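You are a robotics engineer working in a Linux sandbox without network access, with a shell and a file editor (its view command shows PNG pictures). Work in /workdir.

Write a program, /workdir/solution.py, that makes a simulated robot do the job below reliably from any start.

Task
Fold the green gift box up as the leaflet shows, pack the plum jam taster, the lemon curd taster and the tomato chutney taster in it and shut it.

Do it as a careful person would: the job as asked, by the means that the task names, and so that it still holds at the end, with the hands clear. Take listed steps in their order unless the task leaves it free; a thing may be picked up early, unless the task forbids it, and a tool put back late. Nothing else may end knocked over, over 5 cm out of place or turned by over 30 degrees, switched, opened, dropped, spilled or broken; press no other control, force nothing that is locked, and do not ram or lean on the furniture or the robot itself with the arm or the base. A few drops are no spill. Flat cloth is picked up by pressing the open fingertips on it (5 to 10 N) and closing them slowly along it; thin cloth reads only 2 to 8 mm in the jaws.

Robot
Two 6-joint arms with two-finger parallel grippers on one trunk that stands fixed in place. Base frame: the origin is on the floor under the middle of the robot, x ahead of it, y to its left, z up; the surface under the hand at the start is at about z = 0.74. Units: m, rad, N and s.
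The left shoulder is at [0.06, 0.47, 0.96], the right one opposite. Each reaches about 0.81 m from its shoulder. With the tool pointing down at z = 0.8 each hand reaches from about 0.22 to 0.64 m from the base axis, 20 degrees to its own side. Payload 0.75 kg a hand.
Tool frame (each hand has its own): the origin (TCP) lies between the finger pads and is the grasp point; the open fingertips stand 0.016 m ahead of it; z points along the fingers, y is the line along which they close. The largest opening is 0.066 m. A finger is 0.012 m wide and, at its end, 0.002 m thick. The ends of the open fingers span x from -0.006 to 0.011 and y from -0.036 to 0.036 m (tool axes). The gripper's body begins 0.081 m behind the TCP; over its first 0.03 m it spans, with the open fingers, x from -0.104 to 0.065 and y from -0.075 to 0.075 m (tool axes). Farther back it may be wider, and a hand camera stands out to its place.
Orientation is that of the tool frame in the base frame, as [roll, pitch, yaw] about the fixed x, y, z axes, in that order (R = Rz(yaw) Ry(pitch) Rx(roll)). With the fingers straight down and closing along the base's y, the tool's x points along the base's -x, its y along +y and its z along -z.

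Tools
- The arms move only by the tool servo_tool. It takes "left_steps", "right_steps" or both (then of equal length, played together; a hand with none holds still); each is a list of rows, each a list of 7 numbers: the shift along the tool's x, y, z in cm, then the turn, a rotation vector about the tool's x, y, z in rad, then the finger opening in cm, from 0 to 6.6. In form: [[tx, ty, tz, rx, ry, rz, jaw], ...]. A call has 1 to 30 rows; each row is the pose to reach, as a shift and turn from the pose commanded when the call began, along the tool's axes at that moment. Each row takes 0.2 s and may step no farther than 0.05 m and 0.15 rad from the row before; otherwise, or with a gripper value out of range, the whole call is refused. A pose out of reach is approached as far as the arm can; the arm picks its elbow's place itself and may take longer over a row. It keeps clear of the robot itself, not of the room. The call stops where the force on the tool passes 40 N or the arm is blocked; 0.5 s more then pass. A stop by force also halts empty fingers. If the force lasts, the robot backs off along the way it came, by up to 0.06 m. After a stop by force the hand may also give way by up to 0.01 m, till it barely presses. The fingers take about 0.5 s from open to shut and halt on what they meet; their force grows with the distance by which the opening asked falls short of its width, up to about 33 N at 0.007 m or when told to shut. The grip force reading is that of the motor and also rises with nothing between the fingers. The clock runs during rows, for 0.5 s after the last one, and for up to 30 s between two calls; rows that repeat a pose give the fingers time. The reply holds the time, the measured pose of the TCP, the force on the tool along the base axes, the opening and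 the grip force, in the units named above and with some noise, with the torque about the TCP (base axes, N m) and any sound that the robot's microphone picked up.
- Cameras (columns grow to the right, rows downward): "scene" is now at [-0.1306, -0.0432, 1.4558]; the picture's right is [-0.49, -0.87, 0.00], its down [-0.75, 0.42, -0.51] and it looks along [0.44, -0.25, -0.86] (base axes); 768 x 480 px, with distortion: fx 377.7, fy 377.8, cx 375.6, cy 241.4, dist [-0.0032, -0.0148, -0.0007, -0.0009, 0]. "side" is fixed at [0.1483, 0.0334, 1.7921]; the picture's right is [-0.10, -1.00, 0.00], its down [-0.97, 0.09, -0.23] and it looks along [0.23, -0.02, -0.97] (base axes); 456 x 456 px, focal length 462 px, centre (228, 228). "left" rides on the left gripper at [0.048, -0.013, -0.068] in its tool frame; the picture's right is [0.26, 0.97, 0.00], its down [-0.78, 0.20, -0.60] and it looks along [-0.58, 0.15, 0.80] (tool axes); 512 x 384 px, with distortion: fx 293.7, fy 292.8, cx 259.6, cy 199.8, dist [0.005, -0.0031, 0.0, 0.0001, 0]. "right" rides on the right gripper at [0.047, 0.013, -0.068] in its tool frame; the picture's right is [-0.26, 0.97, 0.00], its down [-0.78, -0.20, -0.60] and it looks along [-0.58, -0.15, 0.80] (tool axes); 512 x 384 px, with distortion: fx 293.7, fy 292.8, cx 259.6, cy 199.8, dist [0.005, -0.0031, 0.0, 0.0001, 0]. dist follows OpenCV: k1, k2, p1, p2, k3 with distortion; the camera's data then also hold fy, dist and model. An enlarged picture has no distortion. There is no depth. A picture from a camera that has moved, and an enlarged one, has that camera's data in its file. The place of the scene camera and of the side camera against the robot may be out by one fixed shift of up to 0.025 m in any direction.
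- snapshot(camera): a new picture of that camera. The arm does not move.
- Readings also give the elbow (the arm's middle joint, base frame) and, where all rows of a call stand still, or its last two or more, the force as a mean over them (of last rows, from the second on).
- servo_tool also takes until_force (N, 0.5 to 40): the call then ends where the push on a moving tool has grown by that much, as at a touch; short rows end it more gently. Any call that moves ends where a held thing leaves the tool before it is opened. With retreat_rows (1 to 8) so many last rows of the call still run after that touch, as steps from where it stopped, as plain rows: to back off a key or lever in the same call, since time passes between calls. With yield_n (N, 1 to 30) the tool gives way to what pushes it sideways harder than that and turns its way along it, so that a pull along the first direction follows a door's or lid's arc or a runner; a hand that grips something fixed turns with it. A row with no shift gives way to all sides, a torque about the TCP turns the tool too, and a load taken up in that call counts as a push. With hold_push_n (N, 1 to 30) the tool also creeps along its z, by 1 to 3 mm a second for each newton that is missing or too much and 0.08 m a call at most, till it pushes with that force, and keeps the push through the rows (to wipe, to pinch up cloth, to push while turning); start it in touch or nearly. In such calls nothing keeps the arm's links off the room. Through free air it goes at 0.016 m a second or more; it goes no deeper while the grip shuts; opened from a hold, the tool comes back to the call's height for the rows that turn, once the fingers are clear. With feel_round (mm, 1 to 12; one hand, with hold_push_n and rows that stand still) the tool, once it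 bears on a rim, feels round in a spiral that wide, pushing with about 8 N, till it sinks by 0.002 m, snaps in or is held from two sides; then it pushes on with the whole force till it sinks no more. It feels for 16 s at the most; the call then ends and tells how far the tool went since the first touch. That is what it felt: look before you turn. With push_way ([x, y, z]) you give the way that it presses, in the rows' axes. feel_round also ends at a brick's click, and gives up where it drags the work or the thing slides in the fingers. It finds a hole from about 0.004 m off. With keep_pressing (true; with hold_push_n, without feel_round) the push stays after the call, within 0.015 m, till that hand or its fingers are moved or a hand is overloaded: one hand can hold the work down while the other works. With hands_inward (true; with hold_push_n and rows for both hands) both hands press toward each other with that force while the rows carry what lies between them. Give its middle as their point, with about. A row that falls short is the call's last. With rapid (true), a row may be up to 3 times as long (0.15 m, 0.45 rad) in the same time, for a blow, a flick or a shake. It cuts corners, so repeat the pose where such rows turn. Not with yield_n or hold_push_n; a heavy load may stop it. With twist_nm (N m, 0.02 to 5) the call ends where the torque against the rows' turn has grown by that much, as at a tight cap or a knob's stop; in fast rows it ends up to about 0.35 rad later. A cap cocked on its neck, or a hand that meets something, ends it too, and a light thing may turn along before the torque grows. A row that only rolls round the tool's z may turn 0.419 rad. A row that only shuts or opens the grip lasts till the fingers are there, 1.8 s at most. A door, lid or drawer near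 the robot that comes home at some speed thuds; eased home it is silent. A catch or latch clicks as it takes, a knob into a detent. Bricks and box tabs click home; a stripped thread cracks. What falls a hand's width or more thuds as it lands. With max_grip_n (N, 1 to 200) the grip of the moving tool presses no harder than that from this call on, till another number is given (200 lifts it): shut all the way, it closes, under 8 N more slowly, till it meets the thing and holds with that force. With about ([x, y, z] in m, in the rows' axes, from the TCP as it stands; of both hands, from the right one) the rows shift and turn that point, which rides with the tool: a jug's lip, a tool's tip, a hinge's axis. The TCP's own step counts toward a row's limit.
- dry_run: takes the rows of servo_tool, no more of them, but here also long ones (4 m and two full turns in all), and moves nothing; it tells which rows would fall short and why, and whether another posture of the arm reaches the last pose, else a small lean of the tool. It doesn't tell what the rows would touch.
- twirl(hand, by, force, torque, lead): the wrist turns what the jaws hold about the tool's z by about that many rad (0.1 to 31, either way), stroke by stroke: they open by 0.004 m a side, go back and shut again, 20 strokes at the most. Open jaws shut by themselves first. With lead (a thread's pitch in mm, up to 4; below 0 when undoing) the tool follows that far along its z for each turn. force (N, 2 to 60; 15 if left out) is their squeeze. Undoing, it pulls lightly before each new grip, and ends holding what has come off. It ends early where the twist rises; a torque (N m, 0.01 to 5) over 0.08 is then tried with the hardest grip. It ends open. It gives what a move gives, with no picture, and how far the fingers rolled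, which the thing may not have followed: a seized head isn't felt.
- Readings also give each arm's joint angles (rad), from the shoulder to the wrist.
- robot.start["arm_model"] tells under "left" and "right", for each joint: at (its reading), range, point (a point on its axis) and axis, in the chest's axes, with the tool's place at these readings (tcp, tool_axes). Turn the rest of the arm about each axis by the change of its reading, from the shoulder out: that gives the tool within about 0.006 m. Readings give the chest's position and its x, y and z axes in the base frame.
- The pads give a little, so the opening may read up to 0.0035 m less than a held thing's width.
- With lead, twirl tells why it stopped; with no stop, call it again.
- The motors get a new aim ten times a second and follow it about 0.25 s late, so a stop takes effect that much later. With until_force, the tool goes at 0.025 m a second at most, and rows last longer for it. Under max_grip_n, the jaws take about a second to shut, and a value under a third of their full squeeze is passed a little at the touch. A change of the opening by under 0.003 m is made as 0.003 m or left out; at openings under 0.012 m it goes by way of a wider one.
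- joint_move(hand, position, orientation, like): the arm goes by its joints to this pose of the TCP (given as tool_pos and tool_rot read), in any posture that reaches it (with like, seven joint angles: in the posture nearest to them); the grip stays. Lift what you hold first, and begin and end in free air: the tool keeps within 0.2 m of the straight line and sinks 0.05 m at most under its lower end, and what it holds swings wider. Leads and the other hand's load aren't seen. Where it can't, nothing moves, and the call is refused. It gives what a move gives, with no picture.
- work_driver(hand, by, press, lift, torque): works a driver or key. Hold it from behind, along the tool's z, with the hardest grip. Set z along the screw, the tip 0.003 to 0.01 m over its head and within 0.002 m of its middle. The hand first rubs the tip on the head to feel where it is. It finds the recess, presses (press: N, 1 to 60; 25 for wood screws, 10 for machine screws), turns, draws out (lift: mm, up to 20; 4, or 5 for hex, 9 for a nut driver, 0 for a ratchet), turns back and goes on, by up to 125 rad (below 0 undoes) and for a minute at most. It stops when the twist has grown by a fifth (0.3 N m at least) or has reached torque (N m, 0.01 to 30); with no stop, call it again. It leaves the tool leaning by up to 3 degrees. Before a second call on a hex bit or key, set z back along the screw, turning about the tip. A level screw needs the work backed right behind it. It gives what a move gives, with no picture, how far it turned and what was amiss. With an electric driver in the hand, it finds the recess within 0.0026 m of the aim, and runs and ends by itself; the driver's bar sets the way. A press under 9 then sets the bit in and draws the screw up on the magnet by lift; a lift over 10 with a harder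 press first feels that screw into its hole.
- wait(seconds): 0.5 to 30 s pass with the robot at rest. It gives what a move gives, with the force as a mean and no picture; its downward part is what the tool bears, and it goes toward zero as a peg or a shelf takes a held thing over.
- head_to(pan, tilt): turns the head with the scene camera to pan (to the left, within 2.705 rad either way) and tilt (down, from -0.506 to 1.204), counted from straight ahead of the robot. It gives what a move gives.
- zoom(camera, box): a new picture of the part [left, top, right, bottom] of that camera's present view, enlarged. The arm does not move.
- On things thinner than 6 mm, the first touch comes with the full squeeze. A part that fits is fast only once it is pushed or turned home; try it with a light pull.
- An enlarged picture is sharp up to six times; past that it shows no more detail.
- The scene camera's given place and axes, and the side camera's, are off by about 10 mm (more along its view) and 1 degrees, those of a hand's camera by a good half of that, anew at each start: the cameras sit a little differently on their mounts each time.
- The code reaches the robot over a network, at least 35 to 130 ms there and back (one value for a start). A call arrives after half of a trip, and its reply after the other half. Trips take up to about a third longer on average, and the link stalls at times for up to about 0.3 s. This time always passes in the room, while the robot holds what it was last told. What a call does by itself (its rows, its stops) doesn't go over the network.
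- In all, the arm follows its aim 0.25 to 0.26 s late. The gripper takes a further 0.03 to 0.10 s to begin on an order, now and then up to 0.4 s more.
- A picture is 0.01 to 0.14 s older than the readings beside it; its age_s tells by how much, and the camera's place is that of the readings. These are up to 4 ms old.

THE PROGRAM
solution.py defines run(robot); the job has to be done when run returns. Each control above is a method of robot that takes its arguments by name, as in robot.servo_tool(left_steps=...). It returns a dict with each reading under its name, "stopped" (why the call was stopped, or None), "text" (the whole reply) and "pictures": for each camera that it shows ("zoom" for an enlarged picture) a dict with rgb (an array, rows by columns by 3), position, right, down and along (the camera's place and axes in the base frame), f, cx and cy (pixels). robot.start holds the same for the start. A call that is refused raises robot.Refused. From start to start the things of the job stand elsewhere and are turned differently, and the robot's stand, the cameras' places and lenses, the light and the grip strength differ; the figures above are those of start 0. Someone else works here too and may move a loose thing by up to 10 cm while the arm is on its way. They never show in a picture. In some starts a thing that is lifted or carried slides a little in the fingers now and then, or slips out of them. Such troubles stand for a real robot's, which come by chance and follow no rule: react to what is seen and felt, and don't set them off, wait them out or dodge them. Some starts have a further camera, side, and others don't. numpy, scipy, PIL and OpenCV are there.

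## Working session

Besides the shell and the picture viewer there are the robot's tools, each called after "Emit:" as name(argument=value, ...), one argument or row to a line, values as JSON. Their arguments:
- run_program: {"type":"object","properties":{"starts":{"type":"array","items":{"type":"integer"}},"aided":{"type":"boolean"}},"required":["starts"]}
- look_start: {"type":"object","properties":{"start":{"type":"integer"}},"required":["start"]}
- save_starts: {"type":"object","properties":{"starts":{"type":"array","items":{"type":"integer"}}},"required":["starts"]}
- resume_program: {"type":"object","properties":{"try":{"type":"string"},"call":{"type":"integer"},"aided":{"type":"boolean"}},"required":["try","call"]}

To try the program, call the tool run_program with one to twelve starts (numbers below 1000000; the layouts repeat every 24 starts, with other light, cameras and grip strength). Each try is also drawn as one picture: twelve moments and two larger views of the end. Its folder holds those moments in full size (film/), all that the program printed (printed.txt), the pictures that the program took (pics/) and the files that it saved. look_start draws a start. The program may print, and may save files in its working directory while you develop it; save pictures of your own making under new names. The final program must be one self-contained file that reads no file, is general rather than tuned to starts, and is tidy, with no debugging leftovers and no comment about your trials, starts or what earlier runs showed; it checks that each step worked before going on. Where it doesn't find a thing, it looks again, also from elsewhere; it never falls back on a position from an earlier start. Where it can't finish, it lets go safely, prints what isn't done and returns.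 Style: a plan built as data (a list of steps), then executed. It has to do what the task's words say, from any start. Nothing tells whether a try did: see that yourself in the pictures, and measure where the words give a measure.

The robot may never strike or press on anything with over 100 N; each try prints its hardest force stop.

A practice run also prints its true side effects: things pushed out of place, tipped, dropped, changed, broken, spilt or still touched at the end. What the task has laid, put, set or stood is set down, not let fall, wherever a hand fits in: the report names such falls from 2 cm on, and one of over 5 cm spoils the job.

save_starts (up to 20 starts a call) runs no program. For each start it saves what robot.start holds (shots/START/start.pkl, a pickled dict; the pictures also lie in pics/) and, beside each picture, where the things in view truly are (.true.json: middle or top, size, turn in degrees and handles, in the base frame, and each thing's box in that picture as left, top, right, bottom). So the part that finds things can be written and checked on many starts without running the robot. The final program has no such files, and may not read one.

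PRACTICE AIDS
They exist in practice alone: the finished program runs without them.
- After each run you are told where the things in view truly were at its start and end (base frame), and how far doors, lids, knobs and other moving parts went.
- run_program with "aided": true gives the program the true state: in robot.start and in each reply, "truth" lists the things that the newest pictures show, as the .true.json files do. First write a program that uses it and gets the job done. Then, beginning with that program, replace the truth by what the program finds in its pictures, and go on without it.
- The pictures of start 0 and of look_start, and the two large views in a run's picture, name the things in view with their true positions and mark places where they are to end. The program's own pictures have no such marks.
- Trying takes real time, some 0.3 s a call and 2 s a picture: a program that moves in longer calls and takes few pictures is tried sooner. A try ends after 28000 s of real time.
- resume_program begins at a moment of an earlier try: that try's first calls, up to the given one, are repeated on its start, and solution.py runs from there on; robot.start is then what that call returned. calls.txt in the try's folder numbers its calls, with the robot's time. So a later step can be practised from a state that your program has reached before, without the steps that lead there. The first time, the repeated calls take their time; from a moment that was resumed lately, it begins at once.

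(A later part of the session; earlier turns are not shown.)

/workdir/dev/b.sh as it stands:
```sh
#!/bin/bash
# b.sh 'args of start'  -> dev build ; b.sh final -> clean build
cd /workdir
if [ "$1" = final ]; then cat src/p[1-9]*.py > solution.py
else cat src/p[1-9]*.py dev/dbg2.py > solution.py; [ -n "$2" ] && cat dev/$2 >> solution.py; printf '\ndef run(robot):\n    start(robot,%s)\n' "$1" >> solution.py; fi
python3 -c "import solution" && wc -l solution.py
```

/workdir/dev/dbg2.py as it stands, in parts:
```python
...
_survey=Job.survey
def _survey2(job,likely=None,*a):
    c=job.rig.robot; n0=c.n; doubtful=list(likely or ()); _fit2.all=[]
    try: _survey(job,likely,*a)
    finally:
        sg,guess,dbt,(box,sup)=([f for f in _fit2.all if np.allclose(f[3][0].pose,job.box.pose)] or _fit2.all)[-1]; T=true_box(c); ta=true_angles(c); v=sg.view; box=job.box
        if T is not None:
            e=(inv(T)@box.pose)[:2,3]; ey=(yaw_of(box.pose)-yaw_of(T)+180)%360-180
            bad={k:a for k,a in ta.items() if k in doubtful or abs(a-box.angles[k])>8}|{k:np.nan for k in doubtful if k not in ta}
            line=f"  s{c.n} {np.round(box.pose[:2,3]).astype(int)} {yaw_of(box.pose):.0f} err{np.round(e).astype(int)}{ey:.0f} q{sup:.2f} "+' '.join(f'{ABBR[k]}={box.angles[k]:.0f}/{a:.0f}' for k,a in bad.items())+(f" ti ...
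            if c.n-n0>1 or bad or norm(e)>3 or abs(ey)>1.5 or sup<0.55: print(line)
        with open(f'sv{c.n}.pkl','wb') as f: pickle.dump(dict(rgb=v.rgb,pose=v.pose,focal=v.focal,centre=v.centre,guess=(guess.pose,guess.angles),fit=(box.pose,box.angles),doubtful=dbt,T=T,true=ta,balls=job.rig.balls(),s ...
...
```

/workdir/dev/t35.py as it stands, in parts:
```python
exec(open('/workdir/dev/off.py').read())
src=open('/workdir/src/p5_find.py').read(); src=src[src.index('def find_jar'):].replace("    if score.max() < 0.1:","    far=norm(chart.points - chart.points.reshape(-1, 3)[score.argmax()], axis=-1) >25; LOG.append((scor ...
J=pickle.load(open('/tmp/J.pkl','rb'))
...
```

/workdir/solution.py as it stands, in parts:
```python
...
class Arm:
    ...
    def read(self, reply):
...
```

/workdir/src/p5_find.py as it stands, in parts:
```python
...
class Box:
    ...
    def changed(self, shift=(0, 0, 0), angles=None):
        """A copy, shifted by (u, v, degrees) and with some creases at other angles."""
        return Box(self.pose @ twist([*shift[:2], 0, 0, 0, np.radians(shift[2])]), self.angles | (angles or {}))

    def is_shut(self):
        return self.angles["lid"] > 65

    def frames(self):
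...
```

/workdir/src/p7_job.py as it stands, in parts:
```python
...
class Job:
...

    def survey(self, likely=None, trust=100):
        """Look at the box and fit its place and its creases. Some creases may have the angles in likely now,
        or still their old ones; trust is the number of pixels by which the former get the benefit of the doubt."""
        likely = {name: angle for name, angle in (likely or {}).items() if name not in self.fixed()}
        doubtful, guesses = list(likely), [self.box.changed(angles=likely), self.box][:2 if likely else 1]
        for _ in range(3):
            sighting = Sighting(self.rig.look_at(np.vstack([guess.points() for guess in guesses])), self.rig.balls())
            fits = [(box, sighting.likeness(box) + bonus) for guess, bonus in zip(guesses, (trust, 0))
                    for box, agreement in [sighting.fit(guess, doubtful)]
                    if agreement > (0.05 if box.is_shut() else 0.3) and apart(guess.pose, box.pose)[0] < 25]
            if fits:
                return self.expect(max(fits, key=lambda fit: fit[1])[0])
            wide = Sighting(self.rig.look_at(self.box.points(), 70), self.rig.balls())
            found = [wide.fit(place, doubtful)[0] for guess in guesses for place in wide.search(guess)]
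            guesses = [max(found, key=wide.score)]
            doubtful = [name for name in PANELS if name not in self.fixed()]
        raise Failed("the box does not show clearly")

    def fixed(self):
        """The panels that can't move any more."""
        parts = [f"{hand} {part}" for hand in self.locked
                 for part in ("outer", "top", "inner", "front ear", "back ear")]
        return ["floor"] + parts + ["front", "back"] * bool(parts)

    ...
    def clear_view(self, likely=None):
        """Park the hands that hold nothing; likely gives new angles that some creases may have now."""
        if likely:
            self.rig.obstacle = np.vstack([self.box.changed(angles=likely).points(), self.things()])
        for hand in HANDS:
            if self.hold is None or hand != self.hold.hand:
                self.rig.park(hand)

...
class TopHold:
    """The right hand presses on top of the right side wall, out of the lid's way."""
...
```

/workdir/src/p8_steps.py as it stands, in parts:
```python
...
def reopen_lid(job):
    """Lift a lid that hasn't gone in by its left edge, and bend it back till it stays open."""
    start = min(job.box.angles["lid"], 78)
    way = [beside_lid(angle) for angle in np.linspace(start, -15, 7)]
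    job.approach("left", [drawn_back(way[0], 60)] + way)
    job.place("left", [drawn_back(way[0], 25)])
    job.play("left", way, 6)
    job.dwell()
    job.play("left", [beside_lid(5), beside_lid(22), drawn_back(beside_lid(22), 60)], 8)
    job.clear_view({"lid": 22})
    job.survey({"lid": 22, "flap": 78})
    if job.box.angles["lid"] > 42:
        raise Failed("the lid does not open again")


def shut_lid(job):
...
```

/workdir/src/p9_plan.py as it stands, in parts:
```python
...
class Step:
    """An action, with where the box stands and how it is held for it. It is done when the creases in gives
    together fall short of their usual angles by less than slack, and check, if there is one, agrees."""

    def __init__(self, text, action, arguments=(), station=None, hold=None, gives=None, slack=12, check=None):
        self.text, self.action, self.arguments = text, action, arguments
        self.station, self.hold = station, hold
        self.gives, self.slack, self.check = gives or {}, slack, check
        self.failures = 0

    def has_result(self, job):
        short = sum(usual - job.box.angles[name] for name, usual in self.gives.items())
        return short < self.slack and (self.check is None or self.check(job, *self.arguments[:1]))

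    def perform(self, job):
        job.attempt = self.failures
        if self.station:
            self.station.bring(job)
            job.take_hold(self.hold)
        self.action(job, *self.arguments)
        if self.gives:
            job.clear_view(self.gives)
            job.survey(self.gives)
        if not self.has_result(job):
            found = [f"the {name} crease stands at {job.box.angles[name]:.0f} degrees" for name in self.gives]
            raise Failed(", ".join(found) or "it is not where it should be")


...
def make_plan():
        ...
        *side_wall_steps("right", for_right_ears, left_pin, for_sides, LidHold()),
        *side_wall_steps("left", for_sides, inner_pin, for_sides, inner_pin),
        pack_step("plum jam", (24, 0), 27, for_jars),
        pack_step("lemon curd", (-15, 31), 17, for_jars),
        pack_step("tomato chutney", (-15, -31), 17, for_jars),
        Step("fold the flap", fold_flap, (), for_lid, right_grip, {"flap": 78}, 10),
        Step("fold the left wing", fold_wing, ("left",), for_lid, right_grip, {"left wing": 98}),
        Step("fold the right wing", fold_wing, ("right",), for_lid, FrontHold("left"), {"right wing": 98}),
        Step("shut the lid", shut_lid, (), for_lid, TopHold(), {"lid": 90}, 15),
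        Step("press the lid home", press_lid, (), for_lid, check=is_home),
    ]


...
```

View /tmp/m.png

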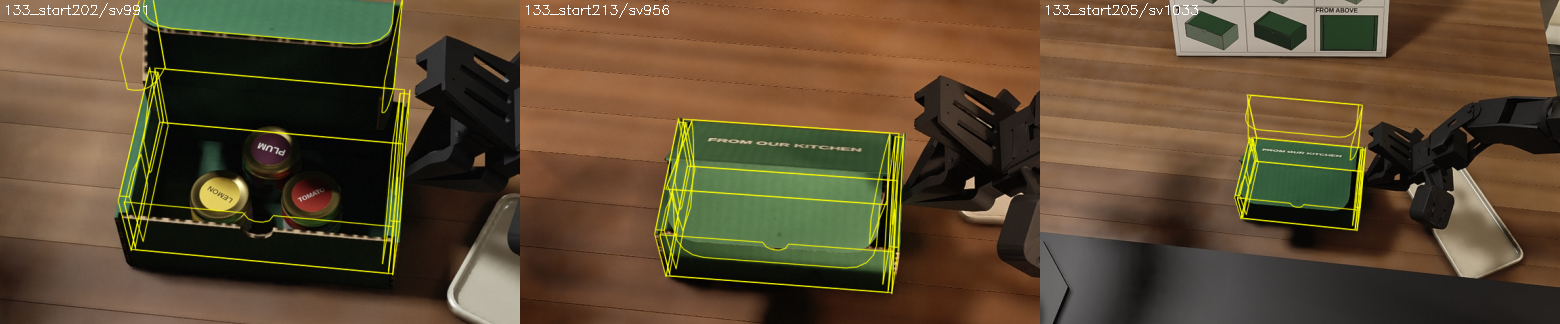

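```bash
cd /workdir; python3 - <<'EOF'
import re
def sub(f,a,b):
    s=open(f).read(); assert s.count(a)==1,(f,a,s.count(a)); open(f,'w').write(s.replace(a,b))
sub('src/p5_find.py','''    def is_shut(self):
        return self.angles["lid"] > 65
''','''    def least_agreement(self):
        """The share of its edges that have to fit a picture; few of them show once the lid is down."""
        return np.interp(self.angles["lid"], (20, 60), (0.3, 0.05))
''')
sub('src/p7_job.py','''    def survey(self, likely=None, trust=100):
        """Look at the box and fit its place and its creases. Some creases may have the angles in likely now,
        or still their old ones; trust is the number of pixels by which the former get the benefit of the doubt."""
        likely = {name: angle for name, angle in (likely or {}).items() if name not in self.fixed()}
        doubtful, guesses = list(likely), [self.box.changed(angles=likely), self.box][:2 if likely else 1]
''','''    def survey(self, likely=None, trust=100, otherwise=None):
        """Look at the box and fit its place and its creases. Some creases may have the angles in likely now, or else
        those in otherwise or their old ones; trust is the number of pixels by which the first guess is favoured."""
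        likely = {name: angle for name, angle in (likely or {}).items() if name not in self.fixed()}
        doubtful = list(likely)
        guesses = [self.box.changed(angles=likely), self.box.changed(angles=otherwise)] if likely else [self.box]
''')
sub('src/p7_job.py','agreement > (0.05 if box.is_shut() else 0.3) and','agreement > box.least_agreement() and')
sub('src/p8_steps.py','''    job.clear_view({"lid": 22})
    job.survey({"lid": 22, "flap": 78})
    if job.box.angles["lid"] > 42:
''','''    job.clear_view({"lid": 3})
    job.survey({"lid": 3}, otherwise={"lid": 43})
    if job.box.angles["lid"] > 50:
''')
sub('src/p8_steps.py','''    if job.box.angles["lid"] > 42:
        reopen_lid(job)
    start = job.box.angles["lid"] if job.attempt else 0
''','''    if job.box.angles["lid"] > 40:
        reopen_lid(job)
    start = min(job.box.angles["lid"], 41) if job.attempt else 0
''')
sub('src/p9_plan.py','''    together fall short of their usual angles by less than slack, and check, if there is one, agrees."""

    def __init__(self, text, action, arguments=(), station=None, hold=None, gives=None, slack=12, check=None):
        self.text, self.action, self.arguments = text, action, arguments
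        self.station, self.hold = station, hold
        self.gives, self.slack, self.check = gives or {}, slack, check
''','''    together fall short of their usual angles by less than slack, and check, if there is one, agrees.
    otherwise holds the angles to which creases spring back if it hasn't worked."""

    def __init__(self, text, action, arguments=(), station=None, hold=None, gives=None, slack=12, check=None,
                 otherwise=None):
        self.text, self.action, self.arguments = text, action, arguments
        self.station, self.hold = station, hold
        self.gives, self.slack, self.check, self.otherwise = gives or {}, slack, check, otherwise
''')
sub('src/p9_plan.py','            job.survey(self.gives)\n','            job.survey(self.gives, otherwise=self.otherwise)\n')
sub('src/p9_plan.py','TopHold(), {"lid": 90}, 15),','TopHold(), {"lid": 90}, 15, otherwise={"lid": 53, "flap": 65}),')
sub('dev/dbg2.py','def _survey2(job,likely=None,*a):','def _survey2(job,likely=None,*a,**kw):')
sub('dev/dbg2.py','try: _survey(job,likely,*a)','try: _survey(job,likely,*a,**kw)')
EOF
dev/b.sh final; awk 'length>120' solution.py; grep -n -i -E "truth|open\(|pickle|import " solution.py; cp solution.py old/final_run134.py; cp -r src old/src_run134; ls runs | sed 's/.*start//' | sort -n | uniq | tr '\n' ' '
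```

```text
2216 solution.py
1:import itertools
2:import re
4:import cv2
5:import numpy as np
6:from scipy.ndimage import map_coordinates
7:from scipy.sparse.csgraph import shortest_path
8:from scipy.spatial import cKDTree
9:from scipy.spatial.transform import Rotation
0 1 2 3 4 5 6 7 8 9 10 11 12 13 14 15 16 17 19 22 23 28 31 32 42 43 44 45 46 97 99 105 106 107 108 109 110 111 112 117 119 120 122 124 125 126 127 128 137 138 139 140 142 145 147 153 154 155 156 157 158 159 160 165 167 169 193 195 201 202 203 204 205 206 207 208 213 215 
```

Emit:
run_program(
  starts=[217,218,220,222,224,226,228,229,232,235,237,238],
)

```text
start 217: the program ran to its end; ended at 1554 s after 965 calls; force stops 0; side effects: none; picture: runs/134_start217/film.png
truly, at the start (base frame, m): green gift box middle [0.363, 0.147, 0.741], turned -58.0 degrees; plum jam taster middle [0.5, -0.157, 0.764], turned 157.0 degrees; green gift box inside top [0.367, 0.149, 0.743], turned -58.0 degrees; lemon curd taster middle [0.475, -0.215, 0.764], turned 157.0 degrees; tomato chutney taster middle [0.45, -0.273, 0.764], turned 157.0 degrees; green gift box front wall middle [0.288, 0.101, 0.741], turned to 0.0 degrees (shut 90.0, open 0.0); green gift box right front ear middle [0.349, 0.003, 0.741], turned to -0.0 degrees (shut 90.0, open 0.0); taster tray middle [0.475, -0.215, 0.746], turned 157.0 degrees; green gift box right outer wall middle [0.429, 0.04, 0.741], turned to -0.0 degrees (shut 90.0, open 0.0); green gift box right wall top middle [0.448, 0.009, 0.741], turned to 0.0 degrees (shut 90.0, open 0.0); green gift box left front ear middle [0.228, 0.199, 0.741], turned to -0.0 degrees (shut 90.0, open 0.0); green gift box back wall middle [0.439, 0.194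, 0.741], turned to -0.0 degrees (shut 90.0, open 0.0); green gift box left outer wall middle [0.297, 0.255, 0.741], turned to -0.0 degrees (shut 90.0, open 0.0); green gift box right back ear middle [0.498, 0.095, 0.741], turned to 0.0 degrees (shut 90.0, open 0.0); green gift box right inner wall middle [0.466, -0.021, 0.741], turned to 0.0 degrees (shut 90.0, open 0.0); green gift box left wall top middle [0.278, 0.285, 0.741], turned to 0.0 degrees (shut 90.0, open 0.0)
truly, at the end (base frame, m): green gift box middle [0.337, 0.104, 0.741], turned -88.0 degrees; plum jam taster middle [0.369, 0.11, 0.762], turned -151.0 degrees; green gift box inside top [0.341, 0.104, 0.743], turned -88.0 degrees; lemon curd taster middle [0.324, 0.133, 0.762], turned -146.0 degrees; tomato chutney taster middle [0.338, 0.07, 0.762], turned 171.0 degrees; green gift box left wall top middle [0.334, 0.194, 0.807], turned to 87.7 degrees (shut 90.0, open 0.0); green gift box left outer wall middle [0.333, 0.197, 0.774], turned to 89.6 degrees (shut 90.0, open 0.0); green gift box left inner wall middle [0.334, 0.19, 0.775], turned to 92.4 degrees (shut 90.0, open 0.0); green gift box left front ear middle [0.302, 0.193, 0.773], turned to 89.7 degrees (shut 90.0, open 0.0); green gift box left back ear middle [0.364, 0.195, 0.772], turned to 89.7 degrees (shut 90.0, open 0.0); green gift box left lid wing middle [0.335, 0.183, 0.781], turned to 96.0 degrees (shut 90.0, open 0.0)
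truly, parts that move: green gift box front wall turns from 90 (shut) to 0 (open) degrees: 0 at the start, 0 to 146.6 on the way, 89.3 at the end; green gift box right front ear turns from 90 (shut) to 0 (open) degrees: -0 at the start, -27.9 to 159.1 on the way, 89.5 at the end; green gift box right outer wall turns from 90 (shut) to 0 (open) degrees: -0 at the start, -0 to 90.4 on the way, 89.6 at the end; green gift box right wall top turns from 90 (shut) to 0 (open) degrees: 0 at the start, 0 to 99.8 on the way, 87 at the end; green gift box left front ear turns from 90 (shut) to 0 (open) degrees: -0 at the start, -27.9 to 156.7 on the way, 89.7 at the end; green gift box back wall turns from 90 (shut) to 0 (open) degrees: -0 at the start, -0 to 134.5 on the way, 91.1 at the end; green gift box left outer wall turns from 90 (shut) to 0 (open) degrees: -0 at the start, -0 to 90.5 on the way, 89.6 at the end; green gift box right back ear turns from 90 (shut) to 0 (open) degrees: 0 at the start, -0.4 to 147.1 on the way, 89.5 at the end
The box is packed and shut.

start 218: the program ran to its end; ended at 1515 s after 998 calls; force stops 0; side effects: none; picture: runs/134_start218/film.png
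truly, at the start (base frame, m): green gift box middle [0.369, -0.008, 0.741], turned -120.0 degrees; plum jam taster middle [0.401, -0.341, 0.764], turned 73.0 degrees; green gift box inside top [0.373, -0.01, 0.743], turned -120.0 degrees; lemon curd taster middle [0.341, -0.323, 0.764], turned 73.0 degrees; tomato chutney taster middle [0.28, -0.305, 0.764], turned 73.0 degrees; green gift box front wall middle [0.292, 0.036, 0.741], turned to 0.0 degrees (shut 90.0, open 0.0); green gift box right front ear middle [0.236, -0.065, 0.741], turned to -0.0 degrees (shut 90.0, open 0.0); green gift box right outer wall middle [0.306, -0.118, 0.741], turned to -0.0 degrees (shut 90.0, open 0.0); green gift box right wall top middle [0.288, -0.149, 0.741], turned to 0.0 degrees (shut 90.0, open 0.0); taster tray middle [0.341, -0.323, 0.746], turned 73.0 degrees; green gift box right inner wall middle [0.271, -0.179, 0.741], turned to 0.0 degrees (shut 90.0, open 0.0); green gift box back wall middle [0.446, -0.053, 0.741], turned to -0.0 degrees (shut 90.0, open 0.0); green gift box left front ear middle [0.35, 0.135, 0.741], turned to -0.0 degrees (shut 90.0, open 0.0); green gift box right back ear middle [0.388, -0.152, 0.741], turned to 0.0 degrees (shut 90.0, open 0.0); green gift box left outer wall middle [0.432, 0.101, 0.741], turned to -0.0 degrees (shut 90.0, open 0.0); green gift box left wall top middle [0.45, 0.132, 0.741], turned to 0.0 degrees (shut 90.0, open 0.0)
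truly, at the end (base frame, m): green gift box middle [0.337, 0.093, 0.741], turned -89.0 degrees; plum jam taster middle [0.362, 0.093, 0.762], turned 85.0 degrees; green gift box inside top [0.341, 0.094, 0.743], turned -89.0 degrees; lemon curd taster middle [0.32, 0.124, 0.762], turned 77.0 degrees; tomato chutney taster middle [0.326, 0.062, 0.762], turned 129.0 degrees; taster tray middle [0.341, -0.323, 0.746], turned 73.0 degrees; green gift box left wall top middle [0.336, 0.184, 0.806], turned to 91.6 degrees (shut 90.0, open 0.0); green gift box left outer wall middle [0.336, 0.187, 0.774], turned to 89.6 degrees (shut 90.0, open 0.0); green gift box left front ear middle [0.304, 0.183, 0.773], turned to 89.5 degrees (shut 90.0, open 0.0); green gift box left inner wall middle [0.336, 0.18, 0.774], turned to 87.7 degrees (shut 90.0, open 0.0); green gift box left back ear middle [0.366, 0.184, 0.772], turned to 89.5 degrees (shut 90.0, open 0.0); green gift box left lid wing middle [0.337, 0.172, 0.781], turned to 97.7 degrees (shut 90.0, open 0.0)
truly, parts that move: green gift box front wall turns from 90 (shut) to 0 (open) degrees: 0 at the start, 0 to 147.6 on the way, 89.3 at the end; green gift box right front ear turns from 90 (shut) to 0 (open) degrees: -0 at the start, -30.4 to 157.2 on the way, 89.5 at the end; green gift box right outer wall turns from 90 (shut) to 0 (open) degrees: -0 at the start, -0 to 90.4 on the way, 89.6 at the end; green gift box right wall top turns from 90 (shut) to 0 (open) degrees: 0 at the start, 0 to 99.1 on the way, 89.6 at the end; green gift box right inner wall turns from 90 (shut) to 0 (open) degrees: 0 at the start, -0.2 to 109.6 on the way, 89.8 at the end; green gift box back wall turns from 90 (shut) to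 0 (open) degrees: -0 at the start, -0 to 132 on the way, 91 at the end; green gift box left front ear turns from 90 (shut) to 0 (open) degrees: -0 at the start, -30.8 to 161.9 on the way, 89.5 at the end; green gift box right back ear turns from 90 (shut) to 0 (open) degrees: 0 at the start, 0 to 142.9 on the way, 89.5 at the end
The box is packed and shut.

start 220: the program ran to its end; ended at 1496 s after 997 calls; force stops 0; side effects: none; picture: runs/134_start220/film.png
truly, at the start (base frame, m): green gift box middle [0.352, 0.186, 0.741], turned -84.0 degrees; plum jam taster middle [0.379, -0.187, 0.764], turned -140.0 degrees; green gift box inside top [0.356, 0.187, 0.743], turned -84.0 degrees; lemon curd taster middle [0.42, -0.236, 0.764], turned -140.0 degrees; tomato chutney taster middle [0.46, -0.284, 0.764], turned -140.0 degrees; taster tray middle [0.42, -0.236, 0.746], turned -140.0 degrees; green gift box right front ear middle [0.276, 0.063, 0.741], turned to -0.0 degrees (shut 90.0, open 0.0); green gift box front wall middle [0.264, 0.178, 0.741], turned to 0.0 degrees (shut 90.0, open 0.0); green gift box right outer wall middle [0.364, 0.061, 0.741], turned to -0.0 degrees (shut 90.0, open 0.0); green gift box right wall top middle [0.368, 0.025, 0.741], turned to 0.0 degrees (shut 90.0, open 0.0); green gift box right inner wall middle [0.371, -0.01, 0.741], turned to 0.0 degrees (shut 90.0, open 0.0); green gift box right back ear middle [0.451, 0.081, 0.741], turned to 0.0 degrees (shut 90.0, open 0.0); green gift box back wall middle [0.441, 0.195, 0.741], turned to -0.0 degrees (shut 90.0, open 0.0); green gift box left front ear middle [0.253, 0.292, 0.741], turned to -0.0 degrees (shut 90.0, open 0.0);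 green gift box left outer wall middle [0.339, 0.312, 0.741], turned to -0.0 degrees (shut 90.0, open 0.0); green gift box left wall top middle [0.336, 0.348, 0.741], turned to 0.0 degrees (shut 90.0, open 0.0)
truly, at the end (base frame, m): green gift box middle [0.338, 0.098, 0.741], turned -91.0 degrees; plum jam taster middle [0.367, 0.099, 0.762], turned -149.0 degrees; green gift box inside top [0.342, 0.098, 0.743], turned -91.0 degrees; lemon curd taster middle [0.325, 0.129, 0.762], turned -142.0 degrees; tomato chutney taster middle [0.332, 0.065, 0.762], turned -132.0 degrees; green gift box left wall top middle [0.339, 0.188, 0.806], turned to 91.5 degrees (shut 90.0, open 0.0); green gift box left outer wall middle [0.339, 0.192, 0.774], turned to 89.6 degrees (shut 90.0, open 0.0); green gift box left front ear middle [0.308, 0.189, 0.773], turned to 89.7 degrees (shut 90.0, open 0.0); green gift box left inner wall middle [0.339, 0.185, 0.774], turned to 87.8 degrees (shut 90.0, open 0.0); green gift box left lid wing middle [0.34, 0.177, 0.781], turned to 98.6 degrees (shut 90.0, open 0.0); green gift box left back ear middle [0.37, 0.188, 0.772], turned to 89.7 degrees (shut 90.0, open 0.0); taster tray middle [0.42, -0.236, 0.746], turned -140.0 degrees
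truly, parts that move: green gift box right front ear turns from 90 (shut) to 0 (open) degrees: -0 at the start, -22 to 156.9 on the way, 89.5 at the end; green gift box front wall turns from 90 (shut) to 0 (open) degrees: 0 at the start, 0 to 144.4 on the way, 89.3 at the end; green gift box right outer wall turns from 90 (shut) to 0 (open) degrees: -0 at the start, -0 to 91.3 on the way, 89.6 at the end; green gift box right wall top turns from 90 (shut) to 0 (open) degrees: 0 at the start, 0 to 98.7 on the way, 93.5 at the end; green gift box right inner wall turns from 90 (shut) to 0 (open) degrees: 0 at the start, -0.2 to 110.9 on the way, 85.8 at the end; green gift box right back ear turns from 90 (shut) to 0 (open) degrees: 0 at the start, 0 to 149.4 on the way, 89.5 at the end; green gift box back wall turns from 90 (shut) to 0 (open) degrees: -0 at the start, -0 to 131 on the way, 91 at the end; green gift box left front ear turns from 90 (shut) to 0 (open) degrees: -0 at the start, -22.6 to 157.7 on the way, 89.7 at the end
The box is packed and shut.

start 222: the program ran to its end; ended at 1553 s after 1001 calls; force stops 0; side effects: none; picture: runs/134_start222/film.png
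truly, at the start (base frame, m): green gift box middle [0.403, 0.189, 0.741], turned -62.0 degrees; plum jam taster middle [0.619, -0.212, 0.764], turned 63.0 degrees; green gift box inside top [0.406, 0.191, 0.743], turned -62.0 degrees; lemon curd taster middle [0.563, -0.183, 0.764], turned 63.0 degrees; tomato chutney taster middle [0.507, -0.154, 0.764], turned 63.0 degrees; green gift box front wall middle [0.324, 0.148, 0.741], turned to 0.0 degrees (shut 90.0, open 0.0); green gift box back wall middle [0.482, 0.231, 0.741], turned to -0.0 degrees (shut 90.0, open 0.0); green gift box left outer wall middle [0.344, 0.3, 0.741], turned to -0.0 degrees (shut 90.0, open 0.0); green gift box left front ear middle [0.272, 0.25, 0.741], turned to -0.0 degrees (shut 90.0, open 0.0); green gift box right front ear middle [0.379, 0.046, 0.741], turned to -0.0 degrees (shut 90.0, open 0.0); green gift box right outer wall middle [0.462, 0.078, 0.741], turned to -0.0 degrees (shut 90.0, open 0.0); green gift box left wall top middle [0.327, 0.332, 0.741], turned to 0.0 degrees (shut 90.0, open 0.0); green gift box left back ear middle [0.427, 0.332, 0.741], turned to 0.0 degrees (shut 90.0, open 0.0); green gift box right back ear middle [0.534, 0.128, 0.741], turned to 0.0 degrees (shut 90.0, open 0.0); green gift box right wall top middle [0.478, 0.046, 0.741], turned to 0.0 degrees (shut 90.0, open 0.0); green gift box left inner wall middle [0.311, 0.363, 0.741], turned to 0.0 degrees (shut 90.0, open 0.0)
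truly, at the end (base frame, m): green gift box middle [0.343, 0.098, 0.741], turned -91.0 degrees; plum jam taster middle [0.368, 0.097, 0.762], turned 67.0 degrees; green gift box inside top [0.347, 0.097, 0.743], turned -91.0 degrees; lemon curd taster middle [0.329, 0.129, 0.762], turned 62.0 degrees; tomato chutney taster middle [0.328, 0.067, 0.762], turned 57.0 degrees; green gift box left wall top middle [0.346, 0.188, 0.807], turned to 82.2 degrees (shut 90.0, open 0.0); green gift box left outer wall middle [0.346, 0.191, 0.774], turned to 89.6 degrees (shut 90.0, open 0.0); green gift box left front ear middle [0.314, 0.188, 0.773], turned to 89.5 degrees (shut 90.0, open 0.0); green gift box left inner wall middle [0.346, 0.184, 0.775], turned to 97.1 degrees (shut 90.0, open 0.0); green gift box left lid wing middle [0.346, 0.176, 0.782], turned to 98.4 degrees (shut 90.0, open 0.0); green gift box left back ear middle [0.377, 0.187, 0.772], turned to 89.5 degrees (shut 90.0, open 0.0)
truly, parts that move: green gift box front wall turns from 90 (shut) to 0 (open) degrees: 0 at the start, 0 to 145.9 on the way, 89.4 at the end; green gift box back wall turns from 90 (shut) to 0 (open) degrees: -0 at the start, -0 to 131.8 on the way, 90.9 at the end; green gift box left outer wall turns from 90 (shut) to 0 (open) degrees: -0 at the start, -0 to 90.5 on the way, 89.6 at the end; green gift box left front ear turns from 90 (shut) to 0 (open) degrees: -0 at the start, -26.5 to 156.7 on the way, 89.5 at the end; green gift box right front ear turns from 90 (shut) to 0 (open) degrees: -0 at the start, -26.2 to 157.8 on the way, 89.8 at the end; green gift box right outer wall turns from 90 (shut) to 0 (open) degrees: -0 at the start, -0 to 91 on the way, 89.7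 at the end; green gift box left wall top turns from 90 (shut) to 0 (open) degrees: 0 at the start, 0 to 99.5 on the way, 82.2 at the end; green gift box left back ear turns from 90 (shut) to 0 (open) degrees: 0 at the start, -2.4 to 159.1 on the way, 89.5 at the end
The box is packed and shut.

start 224: the program ran to its end; ended at 1501 s after 926 calls; force stops 0; side effects: none; picture: runs/134_start224/film.png
truly, at the start (base frame, m): green gift box middle [0.367, 0.019, 0.741], turned -128.0 degrees; plum jam taster middle [0.309, -0.282, 0.764], turned -131.0 degrees; green gift box inside top [0.37, 0.016, 0.743], turned -128.0 degrees; lemon curd taster middle [0.357, -0.322, 0.764], turned -131.0 degrees; tomato chutney taster middle [0.405, -0.363, 0.764], turned -131.0 degrees; green gift box front wall middle [0.298, 0.074, 0.741], turned to 0.0 degrees (shut 90.0, open 0.0); green gift box back wall middle [0.437, -0.037, 0.741], turned to -0.0 degrees (shut 90.0, open 0.0); green gift box right outer wall middle [0.289, -0.08, 0.741], turned to -0.0 degrees (shut 90.0, open 0.0); green gift box right front ear middle [0.227, -0.017, 0.741], turned to -0.0 degrees (shut 90.0, open 0.0); green gift box right back ear middle [0.364, -0.126, 0.741], turned to 0.0 degrees (shut 90.0, open 0.0); green gift box right wall top middle [0.266, -0.108, 0.741], turned to 0.0 degrees (shut 90.0, open 0.0); green gift box left outer wall middle [0.445, 0.118, 0.741], turned to -0.0 degrees (shut 90.0, open 0.0); green gift box left front ear middle [0.37, 0.163, 0.741], turned to -0.0 degrees (shut 90.0, open 0.0); green gift box left back ear middle [0.507, 0.055, 0.741], turned to 0.0 degrees (shut 90.0, open 0.0); green gift box right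 inner wall middle [0.245, -0.136, 0.741], turned to 0.0 degrees (shut 90.0, open 0.0); green gift box lid middle [0.505, -0.091, 0.741], turned to -0.0 degrees (shut 90.0, open 0.0)
truly, at the end (base frame, m): green gift box middle [0.344, 0.103, 0.741], turned -90.0 degrees; plum jam taster middle [0.369, 0.101, 0.762], turned -77.0 degrees; green gift box inside top [0.348, 0.103, 0.743], turned -90.0 degrees; lemon curd taster middle [0.327, 0.133, 0.762], turned -127.0 degrees; tomato chutney taster middle [0.327, 0.069, 0.762], turned -117.0 degrees; taster tray middle [0.357, -0.322, 0.746], turned -131.0 degrees; green gift box left wall top middle [0.345, 0.193, 0.807], turned to 86.0 degrees (shut 90.0, open 0.0); green gift box left outer wall middle [0.345, 0.197, 0.774], turned to 89.6 degrees (shut 90.0, open 0.0); green gift box left front ear middle [0.313, 0.193, 0.773], turned to 89.7 degrees (shut 90.0, open 0.0); green gift box left inner wall middle [0.345, 0.189, 0.775], turned to 93.4 degrees (shut 90.0, open 0.0); green gift box left lid wing middle [0.345, 0.182, 0.781], turned to 98.4 degrees (shut 90.0, open 0.0); green gift box left back ear middle [0.376, 0.193, 0.772], turned to 89.5 degrees (shut 90.0, open 0.0)
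truly, parts that move: green gift box front wall turns from 90 (shut) to 0 (open) degrees: 0 at the start, 0 to 146.6 on the way, 89.3 at the end; green gift box back wall turns from 90 (shut) to 0 (open) degrees: -0 at the start, -0 to 131.5 on the way, 91 at the end; green gift box right outer wall turns from 90 (shut) to 0 (open) degrees: -0 at the start, -0 to 90.5 on the way, 89.6 at the end; green gift box right front ear turns from 90 (shut) to 0 (open) degrees: -0 at the start, -27.9 to 155.9 on the way, 89.6 at the end; green gift box right back ear turns from 90 (shut) to 0 (open) degrees: 0 at the start, 0 to 142 on the way, 89.5 at the end; green gift box right wall top turns from 90 (shut) to 0 (open) degrees: 0 at the start, 0 to 99.2 on the way, 93.5 at the end; green gift box left outer wall turns from 90 (shut) to 0 (open) degrees: -0 at the start, -0 to 90.5 on the way, 89.6 at the end; green gift box left front ear turns from 90 (shut) to 0 (open) degrees: -0 at the start, -27.9 to 158.5 on the way, 89.7 at the end
The box is packed and shut.

start 226: the program ran to its end; ended at 1551 s after 1018 calls; force stops 0; side effects: none; picture: runs/134_start226/film.png
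truly, at the start (base frame, m): green gift box middle [0.32, 0.215, 0.741], turned -61.0 degrees; plum jam taster middle [0.262, -0.201, 0.764], turned -23.0 degrees; green gift box inside top [0.324, 0.217, 0.743], turned -61.0 degrees; lemon curd taster middle [0.287, -0.143, 0.764], turned -23.0 degrees; tomato chutney taster middle [0.312, -0.086, 0.764], turned -23.0 degrees; taster tray middle [0.287, -0.143, 0.746], turned -23.0 degrees; green gift box back wall middle [0.398, 0.258, 0.741], turned to -0.0 degrees (shut 90.0, open 0.0); green gift box right inner wall middle [0.416, 0.043, 0.741], turned to 0.0 degrees (shut 90.0, open 0.0); green gift box right front ear middle [0.299, 0.072, 0.741], turned to -0.0 degrees (shut 90.0, open 0.0); green gift box right wall top middle [0.399, 0.074, 0.741], turned to 0.0 degrees (shut 90.0, open 0.0); green gift box front wall middle [0.243, 0.172, 0.741], turned to 0.0 degrees (shut 90.0, open 0.0); green gift box right back ear middle [0.453, 0.157, 0.741], turned to 0.0 degrees (shut 90.0, open 0.0); green gift box left back ear middle [0.341, 0.358, 0.741], turned to 0.0 degrees (shut 90.0, open 0.0); green gift box right outer wall middle [0.381, 0.105, 0.741], turned to -0.0 degrees (shut 90.0, open 0.0); green gift box left outer wall middle [0.259, 0.325, 0.741], turned to -0.0 degrees (shut 90.0, open 0.0); green gift box lid middle [0.475, 0.301, 0.741], turned to -0.0 degrees (shut 90.0, open 0.0)
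truly, at the end (base frame, m): green gift box middle [0.342, 0.102, 0.741], turned -90.0 degrees; plum jam taster middle [0.367, 0.102, 0.762], turned 76.0 degrees; green gift box inside top [0.346, 0.102, 0.743], turned -90.0 degrees; lemon curd taster middle [0.326, 0.132, 0.762], turned 44.0 degrees; tomato chutney taster middle [0.325, 0.069, 0.762], turned -59.0 degrees; green gift box left wall top middle [0.342, 0.192, 0.807], turned to 85.8 degrees (shut 90.0, open 0.0); green gift box left outer wall middle [0.342, 0.195, 0.774], turned to 89.6 degrees (shut 90.0, open 0.0); green gift box left front ear middle [0.31, 0.192, 0.773], turned to 89.5 degrees (shut 90.0, open 0.0); green gift box left inner wall middle [0.342, 0.188, 0.775], turned to 93.6 degrees (shut 90.0, open 0.0); green gift box left lid wing middle [0.343, 0.181, 0.782], turned to 96.9 degrees (shut 90.0, open 0.0); green gift box left back ear middle [0.373, 0.192, 0.772], turned to 89.5 degrees (shut 90.0, open 0.0)
truly, parts that move: green gift box back wall turns from 90 (shut) to 0 (open) degrees: -0 at the start, -0 to 132.3 on the way, 91 at the end; green gift box right inner wall turns from 90 (shut) to 0 (open) degrees: 0 at the start, -0.1 to 109.6 on the way, 85.7 at the end; green gift box right front ear turns from 90 (shut) to 0 (open) degrees: -0 at the start, -30.6 to 161.7 on the way, 89.5 at the end; green gift box right wall top turns from 90 (shut) to 0 (open) degrees: 0 at the start, 0 to 99.1 on the way, 93.7 at the end; green gift box front wall turns from 90 (shut) to 0 (open) degrees: 0 at the start, 0 to 147.7 on the way, 89.3 at the end; green gift box right back ear turns from 90 (shut) to 0 (open) degrees: 0 at the start, 0 to 145.5 on the way, 89.5 at the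 end; green gift box left back ear turns from 90 (shut) to 0 (open) degrees: 0 at the start, -4.5 to 172 on the way, 89.5 at the end; green gift box right outer wall turns from 90 (shut) to 0 (open) degrees: -0 at the start, -0 to 90.5 on the way, 89.6 at the end
Could not pack the lemon curd: the lemon curd is not under the hand.
The box is packed and shut.

start 228: the program ran to its end; ended at 1520 s after 1010 calls; force stops 0; side effects: none; picture: runs/134_start228/film.png
truly, at the start (base frame, m): green gift box middle [0.297, 0.208, 0.741], turned -96.0 degrees; plum jam taster middle [0.362, -0.19, 0.764], turned 77.0 degrees; green gift box inside top [0.301, 0.207, 0.743], turned -96.0 degrees; lemon curd taster middle [0.3, -0.176, 0.764], turned 77.0 degrees; tomato chutney taster middle [0.239, -0.162, 0.764], turned 77.0 degrees; taster tray middle [0.3, -0.176, 0.746], turned 77.0 degrees; green gift box right outer wall middle [0.285, 0.082, 0.741], turned to -0.0 degrees (shut 90.0, open 0.0); green gift box right wall top middle [0.281, 0.047, 0.741], turned to 0.0 degrees (shut 90.0, open 0.0); green gift box right inner wall middle [0.278, 0.011, 0.741], turned to 0.0 degrees (shut 90.0, open 0.0); green gift box right front ear middle [0.199, 0.102, 0.741], turned to -0.0 degrees (shut 90.0, open 0.0); green gift box right back ear middle [0.373, 0.085, 0.741], turned to 0.0 degrees (shut 90.0, open 0.0); green gift box front wall middle [0.209, 0.216, 0.741], turned to 0.0 degrees (shut 90.0, open 0.0); green gift box back wall middle [0.386, 0.199, 0.741], turned to -0.0 degrees (shut 90.0, open 0.0); green gift box right lid wing middle [0.462, 0.085, 0.741], turned to 0.0 degrees (shut 90.0, open 0.0); green gift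 box lid middle [0.473, 0.19, 0.741], turned to -0.0 degrees (shut 90.0, open 0.0); green gift box left outer wall middle [0.309, 0.333, 0.741], turned to -0.0 degrees (shut 90.0, open 0.0)
truly, at the end (base frame, m): green gift box middle [0.346, 0.096, 0.741], turned -90.0 degrees; plum jam taster middle [0.375, 0.1, 0.762], turned 79.0 degrees; green gift box inside top [0.35, 0.096, 0.743], turned -90.0 degrees; lemon curd taster middle [0.328, 0.13, 0.762], turned 128.0 degrees; tomato chutney taster middle [0.346, 0.065, 0.762], turned -153.0 degrees; green gift box left wall top middle [0.345, 0.186, 0.807], turned to 81.6 degrees (shut 90.0, open 0.0); green gift box left outer wall middle [0.345, 0.189, 0.774], turned to 89.6 degrees (shut 90.0, open 0.0); green gift box left front ear middle [0.313, 0.186, 0.773], turned to 89.5 degrees (shut 90.0, open 0.0); green gift box left inner wall middle [0.345, 0.182, 0.776], turned to 97.7 degrees (shut 90.0, open 0.0); green gift box left lid wing middle [0.346, 0.174, 0.782], turned to 99.1 degrees (shut 90.0, open 0.0); green gift box left back ear middle [0.376, 0.186, 0.772], turned to 89.5 degrees (shut 90.0, open 0.0)
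truly, parts that move: green gift box right outer wall turns from 90 (shut) to 0 (open) degrees: -0 at the start, -0 to 90.5 on the way, 89.7 at the end; green gift box right wall top turns from 90 (shut) to 0 (open) degrees: 0 at the start, 0 to 99.4 on the way, 80.5 at the end; green gift box right inner wall turns from 90 (shut) to 0 (open) degrees: 0 at the start, -0.2 to 110.2 on the way, 98.7 at the end; green gift box right front ear turns from 90 (shut) to 0 (open) degrees: -0 at the start, -25.3 to 157.7 on the way, 89.7 at the end; green gift box right back ear turns from 90 (shut) to 0 (open) degrees: 0 at the start, 0 to 143 on the way, 89.5 at the end; green gift box front wall turns from 90 (shut) to 0 (open) degrees: 0 at the start, 0 to 145.6 on the way, 89.3 at the end; green gift box back wall turns from 90 (shut) to 0 (open) degrees: -0 at the start, -0 to 131.9 on the way, 91 at the end; green gift box right lid wing turns from 90 (shut) to 0 (open) degrees: 0 at the start, -1.9 to 172 on the way, 97.3 at the end
The box is packed and shut.

start 229: the program ran to its end; ended at 1521 s after 944 calls; force stops 0; side effects: none; picture: runs/134_start229/film.png
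truly, at the start (base frame, m): green gift box middle [0.348, 0.19, 0.741], turned -106.0 degrees; plum jam taster middle [0.263, -0.189, 0.764], turned -61.0 degrees; green gift box inside top [0.352, 0.189, 0.743], turned -106.0 degrees; lemon curd taster middle [0.318, -0.158, 0.764], turned -61.0 degrees; tomato chutney taster middle [0.372, -0.127, 0.764], turned -61.0 degrees; green gift box right outer wall middle [0.313, 0.069, 0.741], turned to -0.0 degrees (shut 90.0, open 0.0); green gift box right front ear middle [0.232, 0.104, 0.741], turned to -0.0 degrees (shut 90.0, open 0.0); green gift box right wall top middle [0.302, 0.035, 0.741], turned to 0.0 degrees (shut 90.0, open 0.0); green gift box front wall middle [0.263, 0.215, 0.741], turned to 0.0 degrees (shut 90.0, open 0.0); green gift box right back ear middle [0.4, 0.055, 0.741], turned to 0.0 degrees (shut 90.0, open 0.0); green gift box back wall middle [0.434, 0.165, 0.741], turned to -0.0 degrees (shut 90.0, open 0.0); taster tray middle [0.318, -0.158, 0.746], turned -61.0 degrees; green gift box right inner wall middle [0.293, 0.001, 0.741], turned to 0.0 degrees (shut 90.0, open 0.0); green gift box left outer wall middle [0.384, 0.311, 0.741], turned to -0.0 degrees (shut 90.0, open 0.0); green gift box right lid wing middle [0.488, 0.038, 0.741], turned to 0.0 degrees (shut 90.0, open 0.0); green gift box lid middle [0.517, 0.14, 0.741], turned to -0.0 degrees (shut 90.0, open 0.0)
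truly, at the end (base frame, m): green gift box middle [0.336, 0.1, 0.741], turned -89.0 degrees; plum jam taster middle [0.362, 0.103, 0.762], turned 67.0 degrees; green gift box inside top [0.34, 0.1, 0.743], turned -89.0 degrees; lemon curd taster middle [0.32, 0.131, 0.762], turned -81.0 degrees; tomato chutney taster middle [0.321, 0.069, 0.762], turned -76.0 degrees; green gift box left wall top middle [0.335, 0.19, 0.807], turned to 89.3 degrees (shut 90.0, open 0.0); green gift box left outer wall middle [0.335, 0.193, 0.774], turned to 89.6 degrees (shut 90.0, open 0.0); green gift box left front ear middle [0.303, 0.189, 0.773], turned to 89.5 degrees (shut 90.0, open 0.0); green gift box left inner wall middle [0.335, 0.186, 0.775], turned to 90.1 degrees (shut 90.0, open 0.0); green gift box left back ear middle [0.366, 0.19, 0.772], turned to 89.5 degrees (shut 90.0, open 0.0); green gift box left lid wing middle [0.336, 0.178, 0.781], turned to 97.9 degrees (shut 90.0, open 0.0)
truly, parts that move: green gift box right outer wall turns from 90 (shut) to 0 (open) degrees: -0 at the start, -0 to 90.4 on the way, 89.6 at the end; green gift box right front ear turns from 90 (shut) to 0 (open) degrees: -0 at the start, -27.9 to 157.7 on the way, 89.7 at the end; green gift box right wall top turns from 90 (shut) to 0 (open) degrees: 0 at the start, 0 to 99.3 on the way, 90 at the end; green gift box front wall turns from 90 (shut) to 0 (open) degrees: 0 at the start, 0 to 146.6 on the way, 89.4 at the end; green gift box right back ear turns from 90 (shut) to 0 (open) degrees: 0 at the start, 0 to 148.1 on the way, 89.5 at the end; green gift box back wall turns from 90 (shut) to 0 (open) degrees: -0 at the start, -0 to 133.2 on the way, 91 at the end; green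 gift box right inner wall turns from 90 (shut) to 0 (open) degrees: 0 at the start, 0 to 109.4 on the way, 89.4 at the end; green gift box left outer wall turns from 90 (shut) to 0 (open) degrees: -0 at the start, -0 to 90.5 on the way, 89.6 at the end
The box is packed and shut.

start 232: the program ran to its end; ended at 1433 s after 924 calls; force stops 0; side effects: none; picture: runs/134_start232/film.png
truly, at the start (base frame, m): green gift box middle [0.287, 0.163, 0.741], turned -100.0 degrees; plum jam taster middle [0.338, -0.117, 0.764], turned -164.0 degrees; green gift box inside top [0.291, 0.162, 0.743], turned -100.0 degrees; lemon curd taster middle [0.356, -0.177, 0.764], turned -164.0 degrees; tomato chutney taster middle [0.374, -0.238, 0.764], turned -164.0 degrees; green gift box back wall middle [0.375, 0.147, 0.741], turned to -0.0 degrees (shut 90.0, open 0.0); green gift box lid middle [0.461, 0.132, 0.741], turned to -0.0 degrees (shut 90.0, open 0.0); green gift box left back ear middle [0.394, 0.26, 0.741], turned to 0.0 degrees (shut 90.0, open 0.0); green gift box left lid wing middle [0.48, 0.236, 0.741], turned to 0.0 degrees (shut 90.0, open 0.0); green gift box right back ear middle [0.353, 0.034, 0.741], turned to 0.0 degrees (shut 90.0, open 0.0); green gift box left outer wall middle [0.31, 0.287, 0.741], turned to -0.0 degrees (shut 90.0, open 0.0); green gift box right lid wing middle [0.442, 0.027, 0.741], turned to 0.0 degrees (shut 90.0, open 0.0); green gift box left wall top middle [0.316, 0.322, 0.741], turned to 0.0 degrees (shut 90.0, open 0.0); green gift box tuck flap middle [0.543, 0.117, 0.741], turned to -0.0 degrees (shut 90.0, open 0.0); green gift box right outer wall middle [0.265, 0.039, 0.741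], turned to -0.0 degrees (shut 90.0, open 0.0); green gift box front wall middle [0.2, 0.178, 0.741], turned to 0.0 degrees (shut 90.0, open 0.0)
truly, at the end (base frame, m): green gift box middle [0.337, 0.094, 0.741], turned -92.0 degrees; plum jam taster middle [0.362, 0.091, 0.762], turned -146.0 degrees; green gift box inside top [0.341, 0.094, 0.743], turned -92.0 degrees; lemon curd taster middle [0.321, 0.124, 0.762], turned -160.0 degrees; tomato chutney taster middle [0.321, 0.062, 0.762], turned -169.0 degrees; green gift box left wall top middle [0.34, 0.184, 0.807], turned to 88.7 degrees (shut 90.0, open 0.0); green gift box left outer wall middle [0.34, 0.187, 0.774], turned to 89.6 degrees (shut 90.0, open 0.0); green gift box left front ear middle [0.308, 0.185, 0.773], turned to 89.6 degrees (shut 90.0, open 0.0); green gift box left inner wall middle [0.34, 0.18, 0.775], turned to 90.7 degrees (shut 90.0, open 0.0); green gift box left lid wing middle [0.34, 0.172, 0.782], turned to 98.8 degrees (shut 90.0, open 0.0); green gift box left back ear middle [0.371, 0.183, 0.772], turned to 89.6 degrees (shut 90.0, open 0.0)
truly, parts that move: green gift box back wall turns from 90 (shut) to 0 (open) degrees: -0 at the start, -0 to 132.9 on the way, 90.9 at the end; green gift box lid turns from 90 (shut) to 0 (open) degrees: -0 at the start, -2.5 to 90.3 on the way, 90.3 at the end; green gift box left back ear turns from 90 (shut) to 0 (open) degrees: 0 at the start, -3.1 to 156.5 on the way, 89.6 at the end; green gift box left lid wing turns from 90 (shut) to 0 (open) degrees: 0 at the start, -0.5 to 166 on the way, 98.8 at the end; green gift box right back ear turns from 90 (shut) to 0 (open) degrees: 0 at the start, 0 to 146.3 on the way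, 89.5 at the end; green gift box left outer wall turns from 90 (shut) to 0 (open) degrees: -0 at the start, -0 to 90.5 on the way, 89.6 at the end; green gift box right lid wing turns from 90 (shut) to 0 (open) degrees: 0 at the start, -0.4 to 165.9 on the way, 96.7 at the end; green gift box left wall top turns from 90 (shut) to 0 (open) degrees: 0 at the start, 0 to 99.5 on the way, 88.7 at the end
The box is packed and shut.

start 235: the program ran to its end; ended at 1537 s after 988 calls; force stops 0; side effects: none; picture: runs/134_start235/film.png
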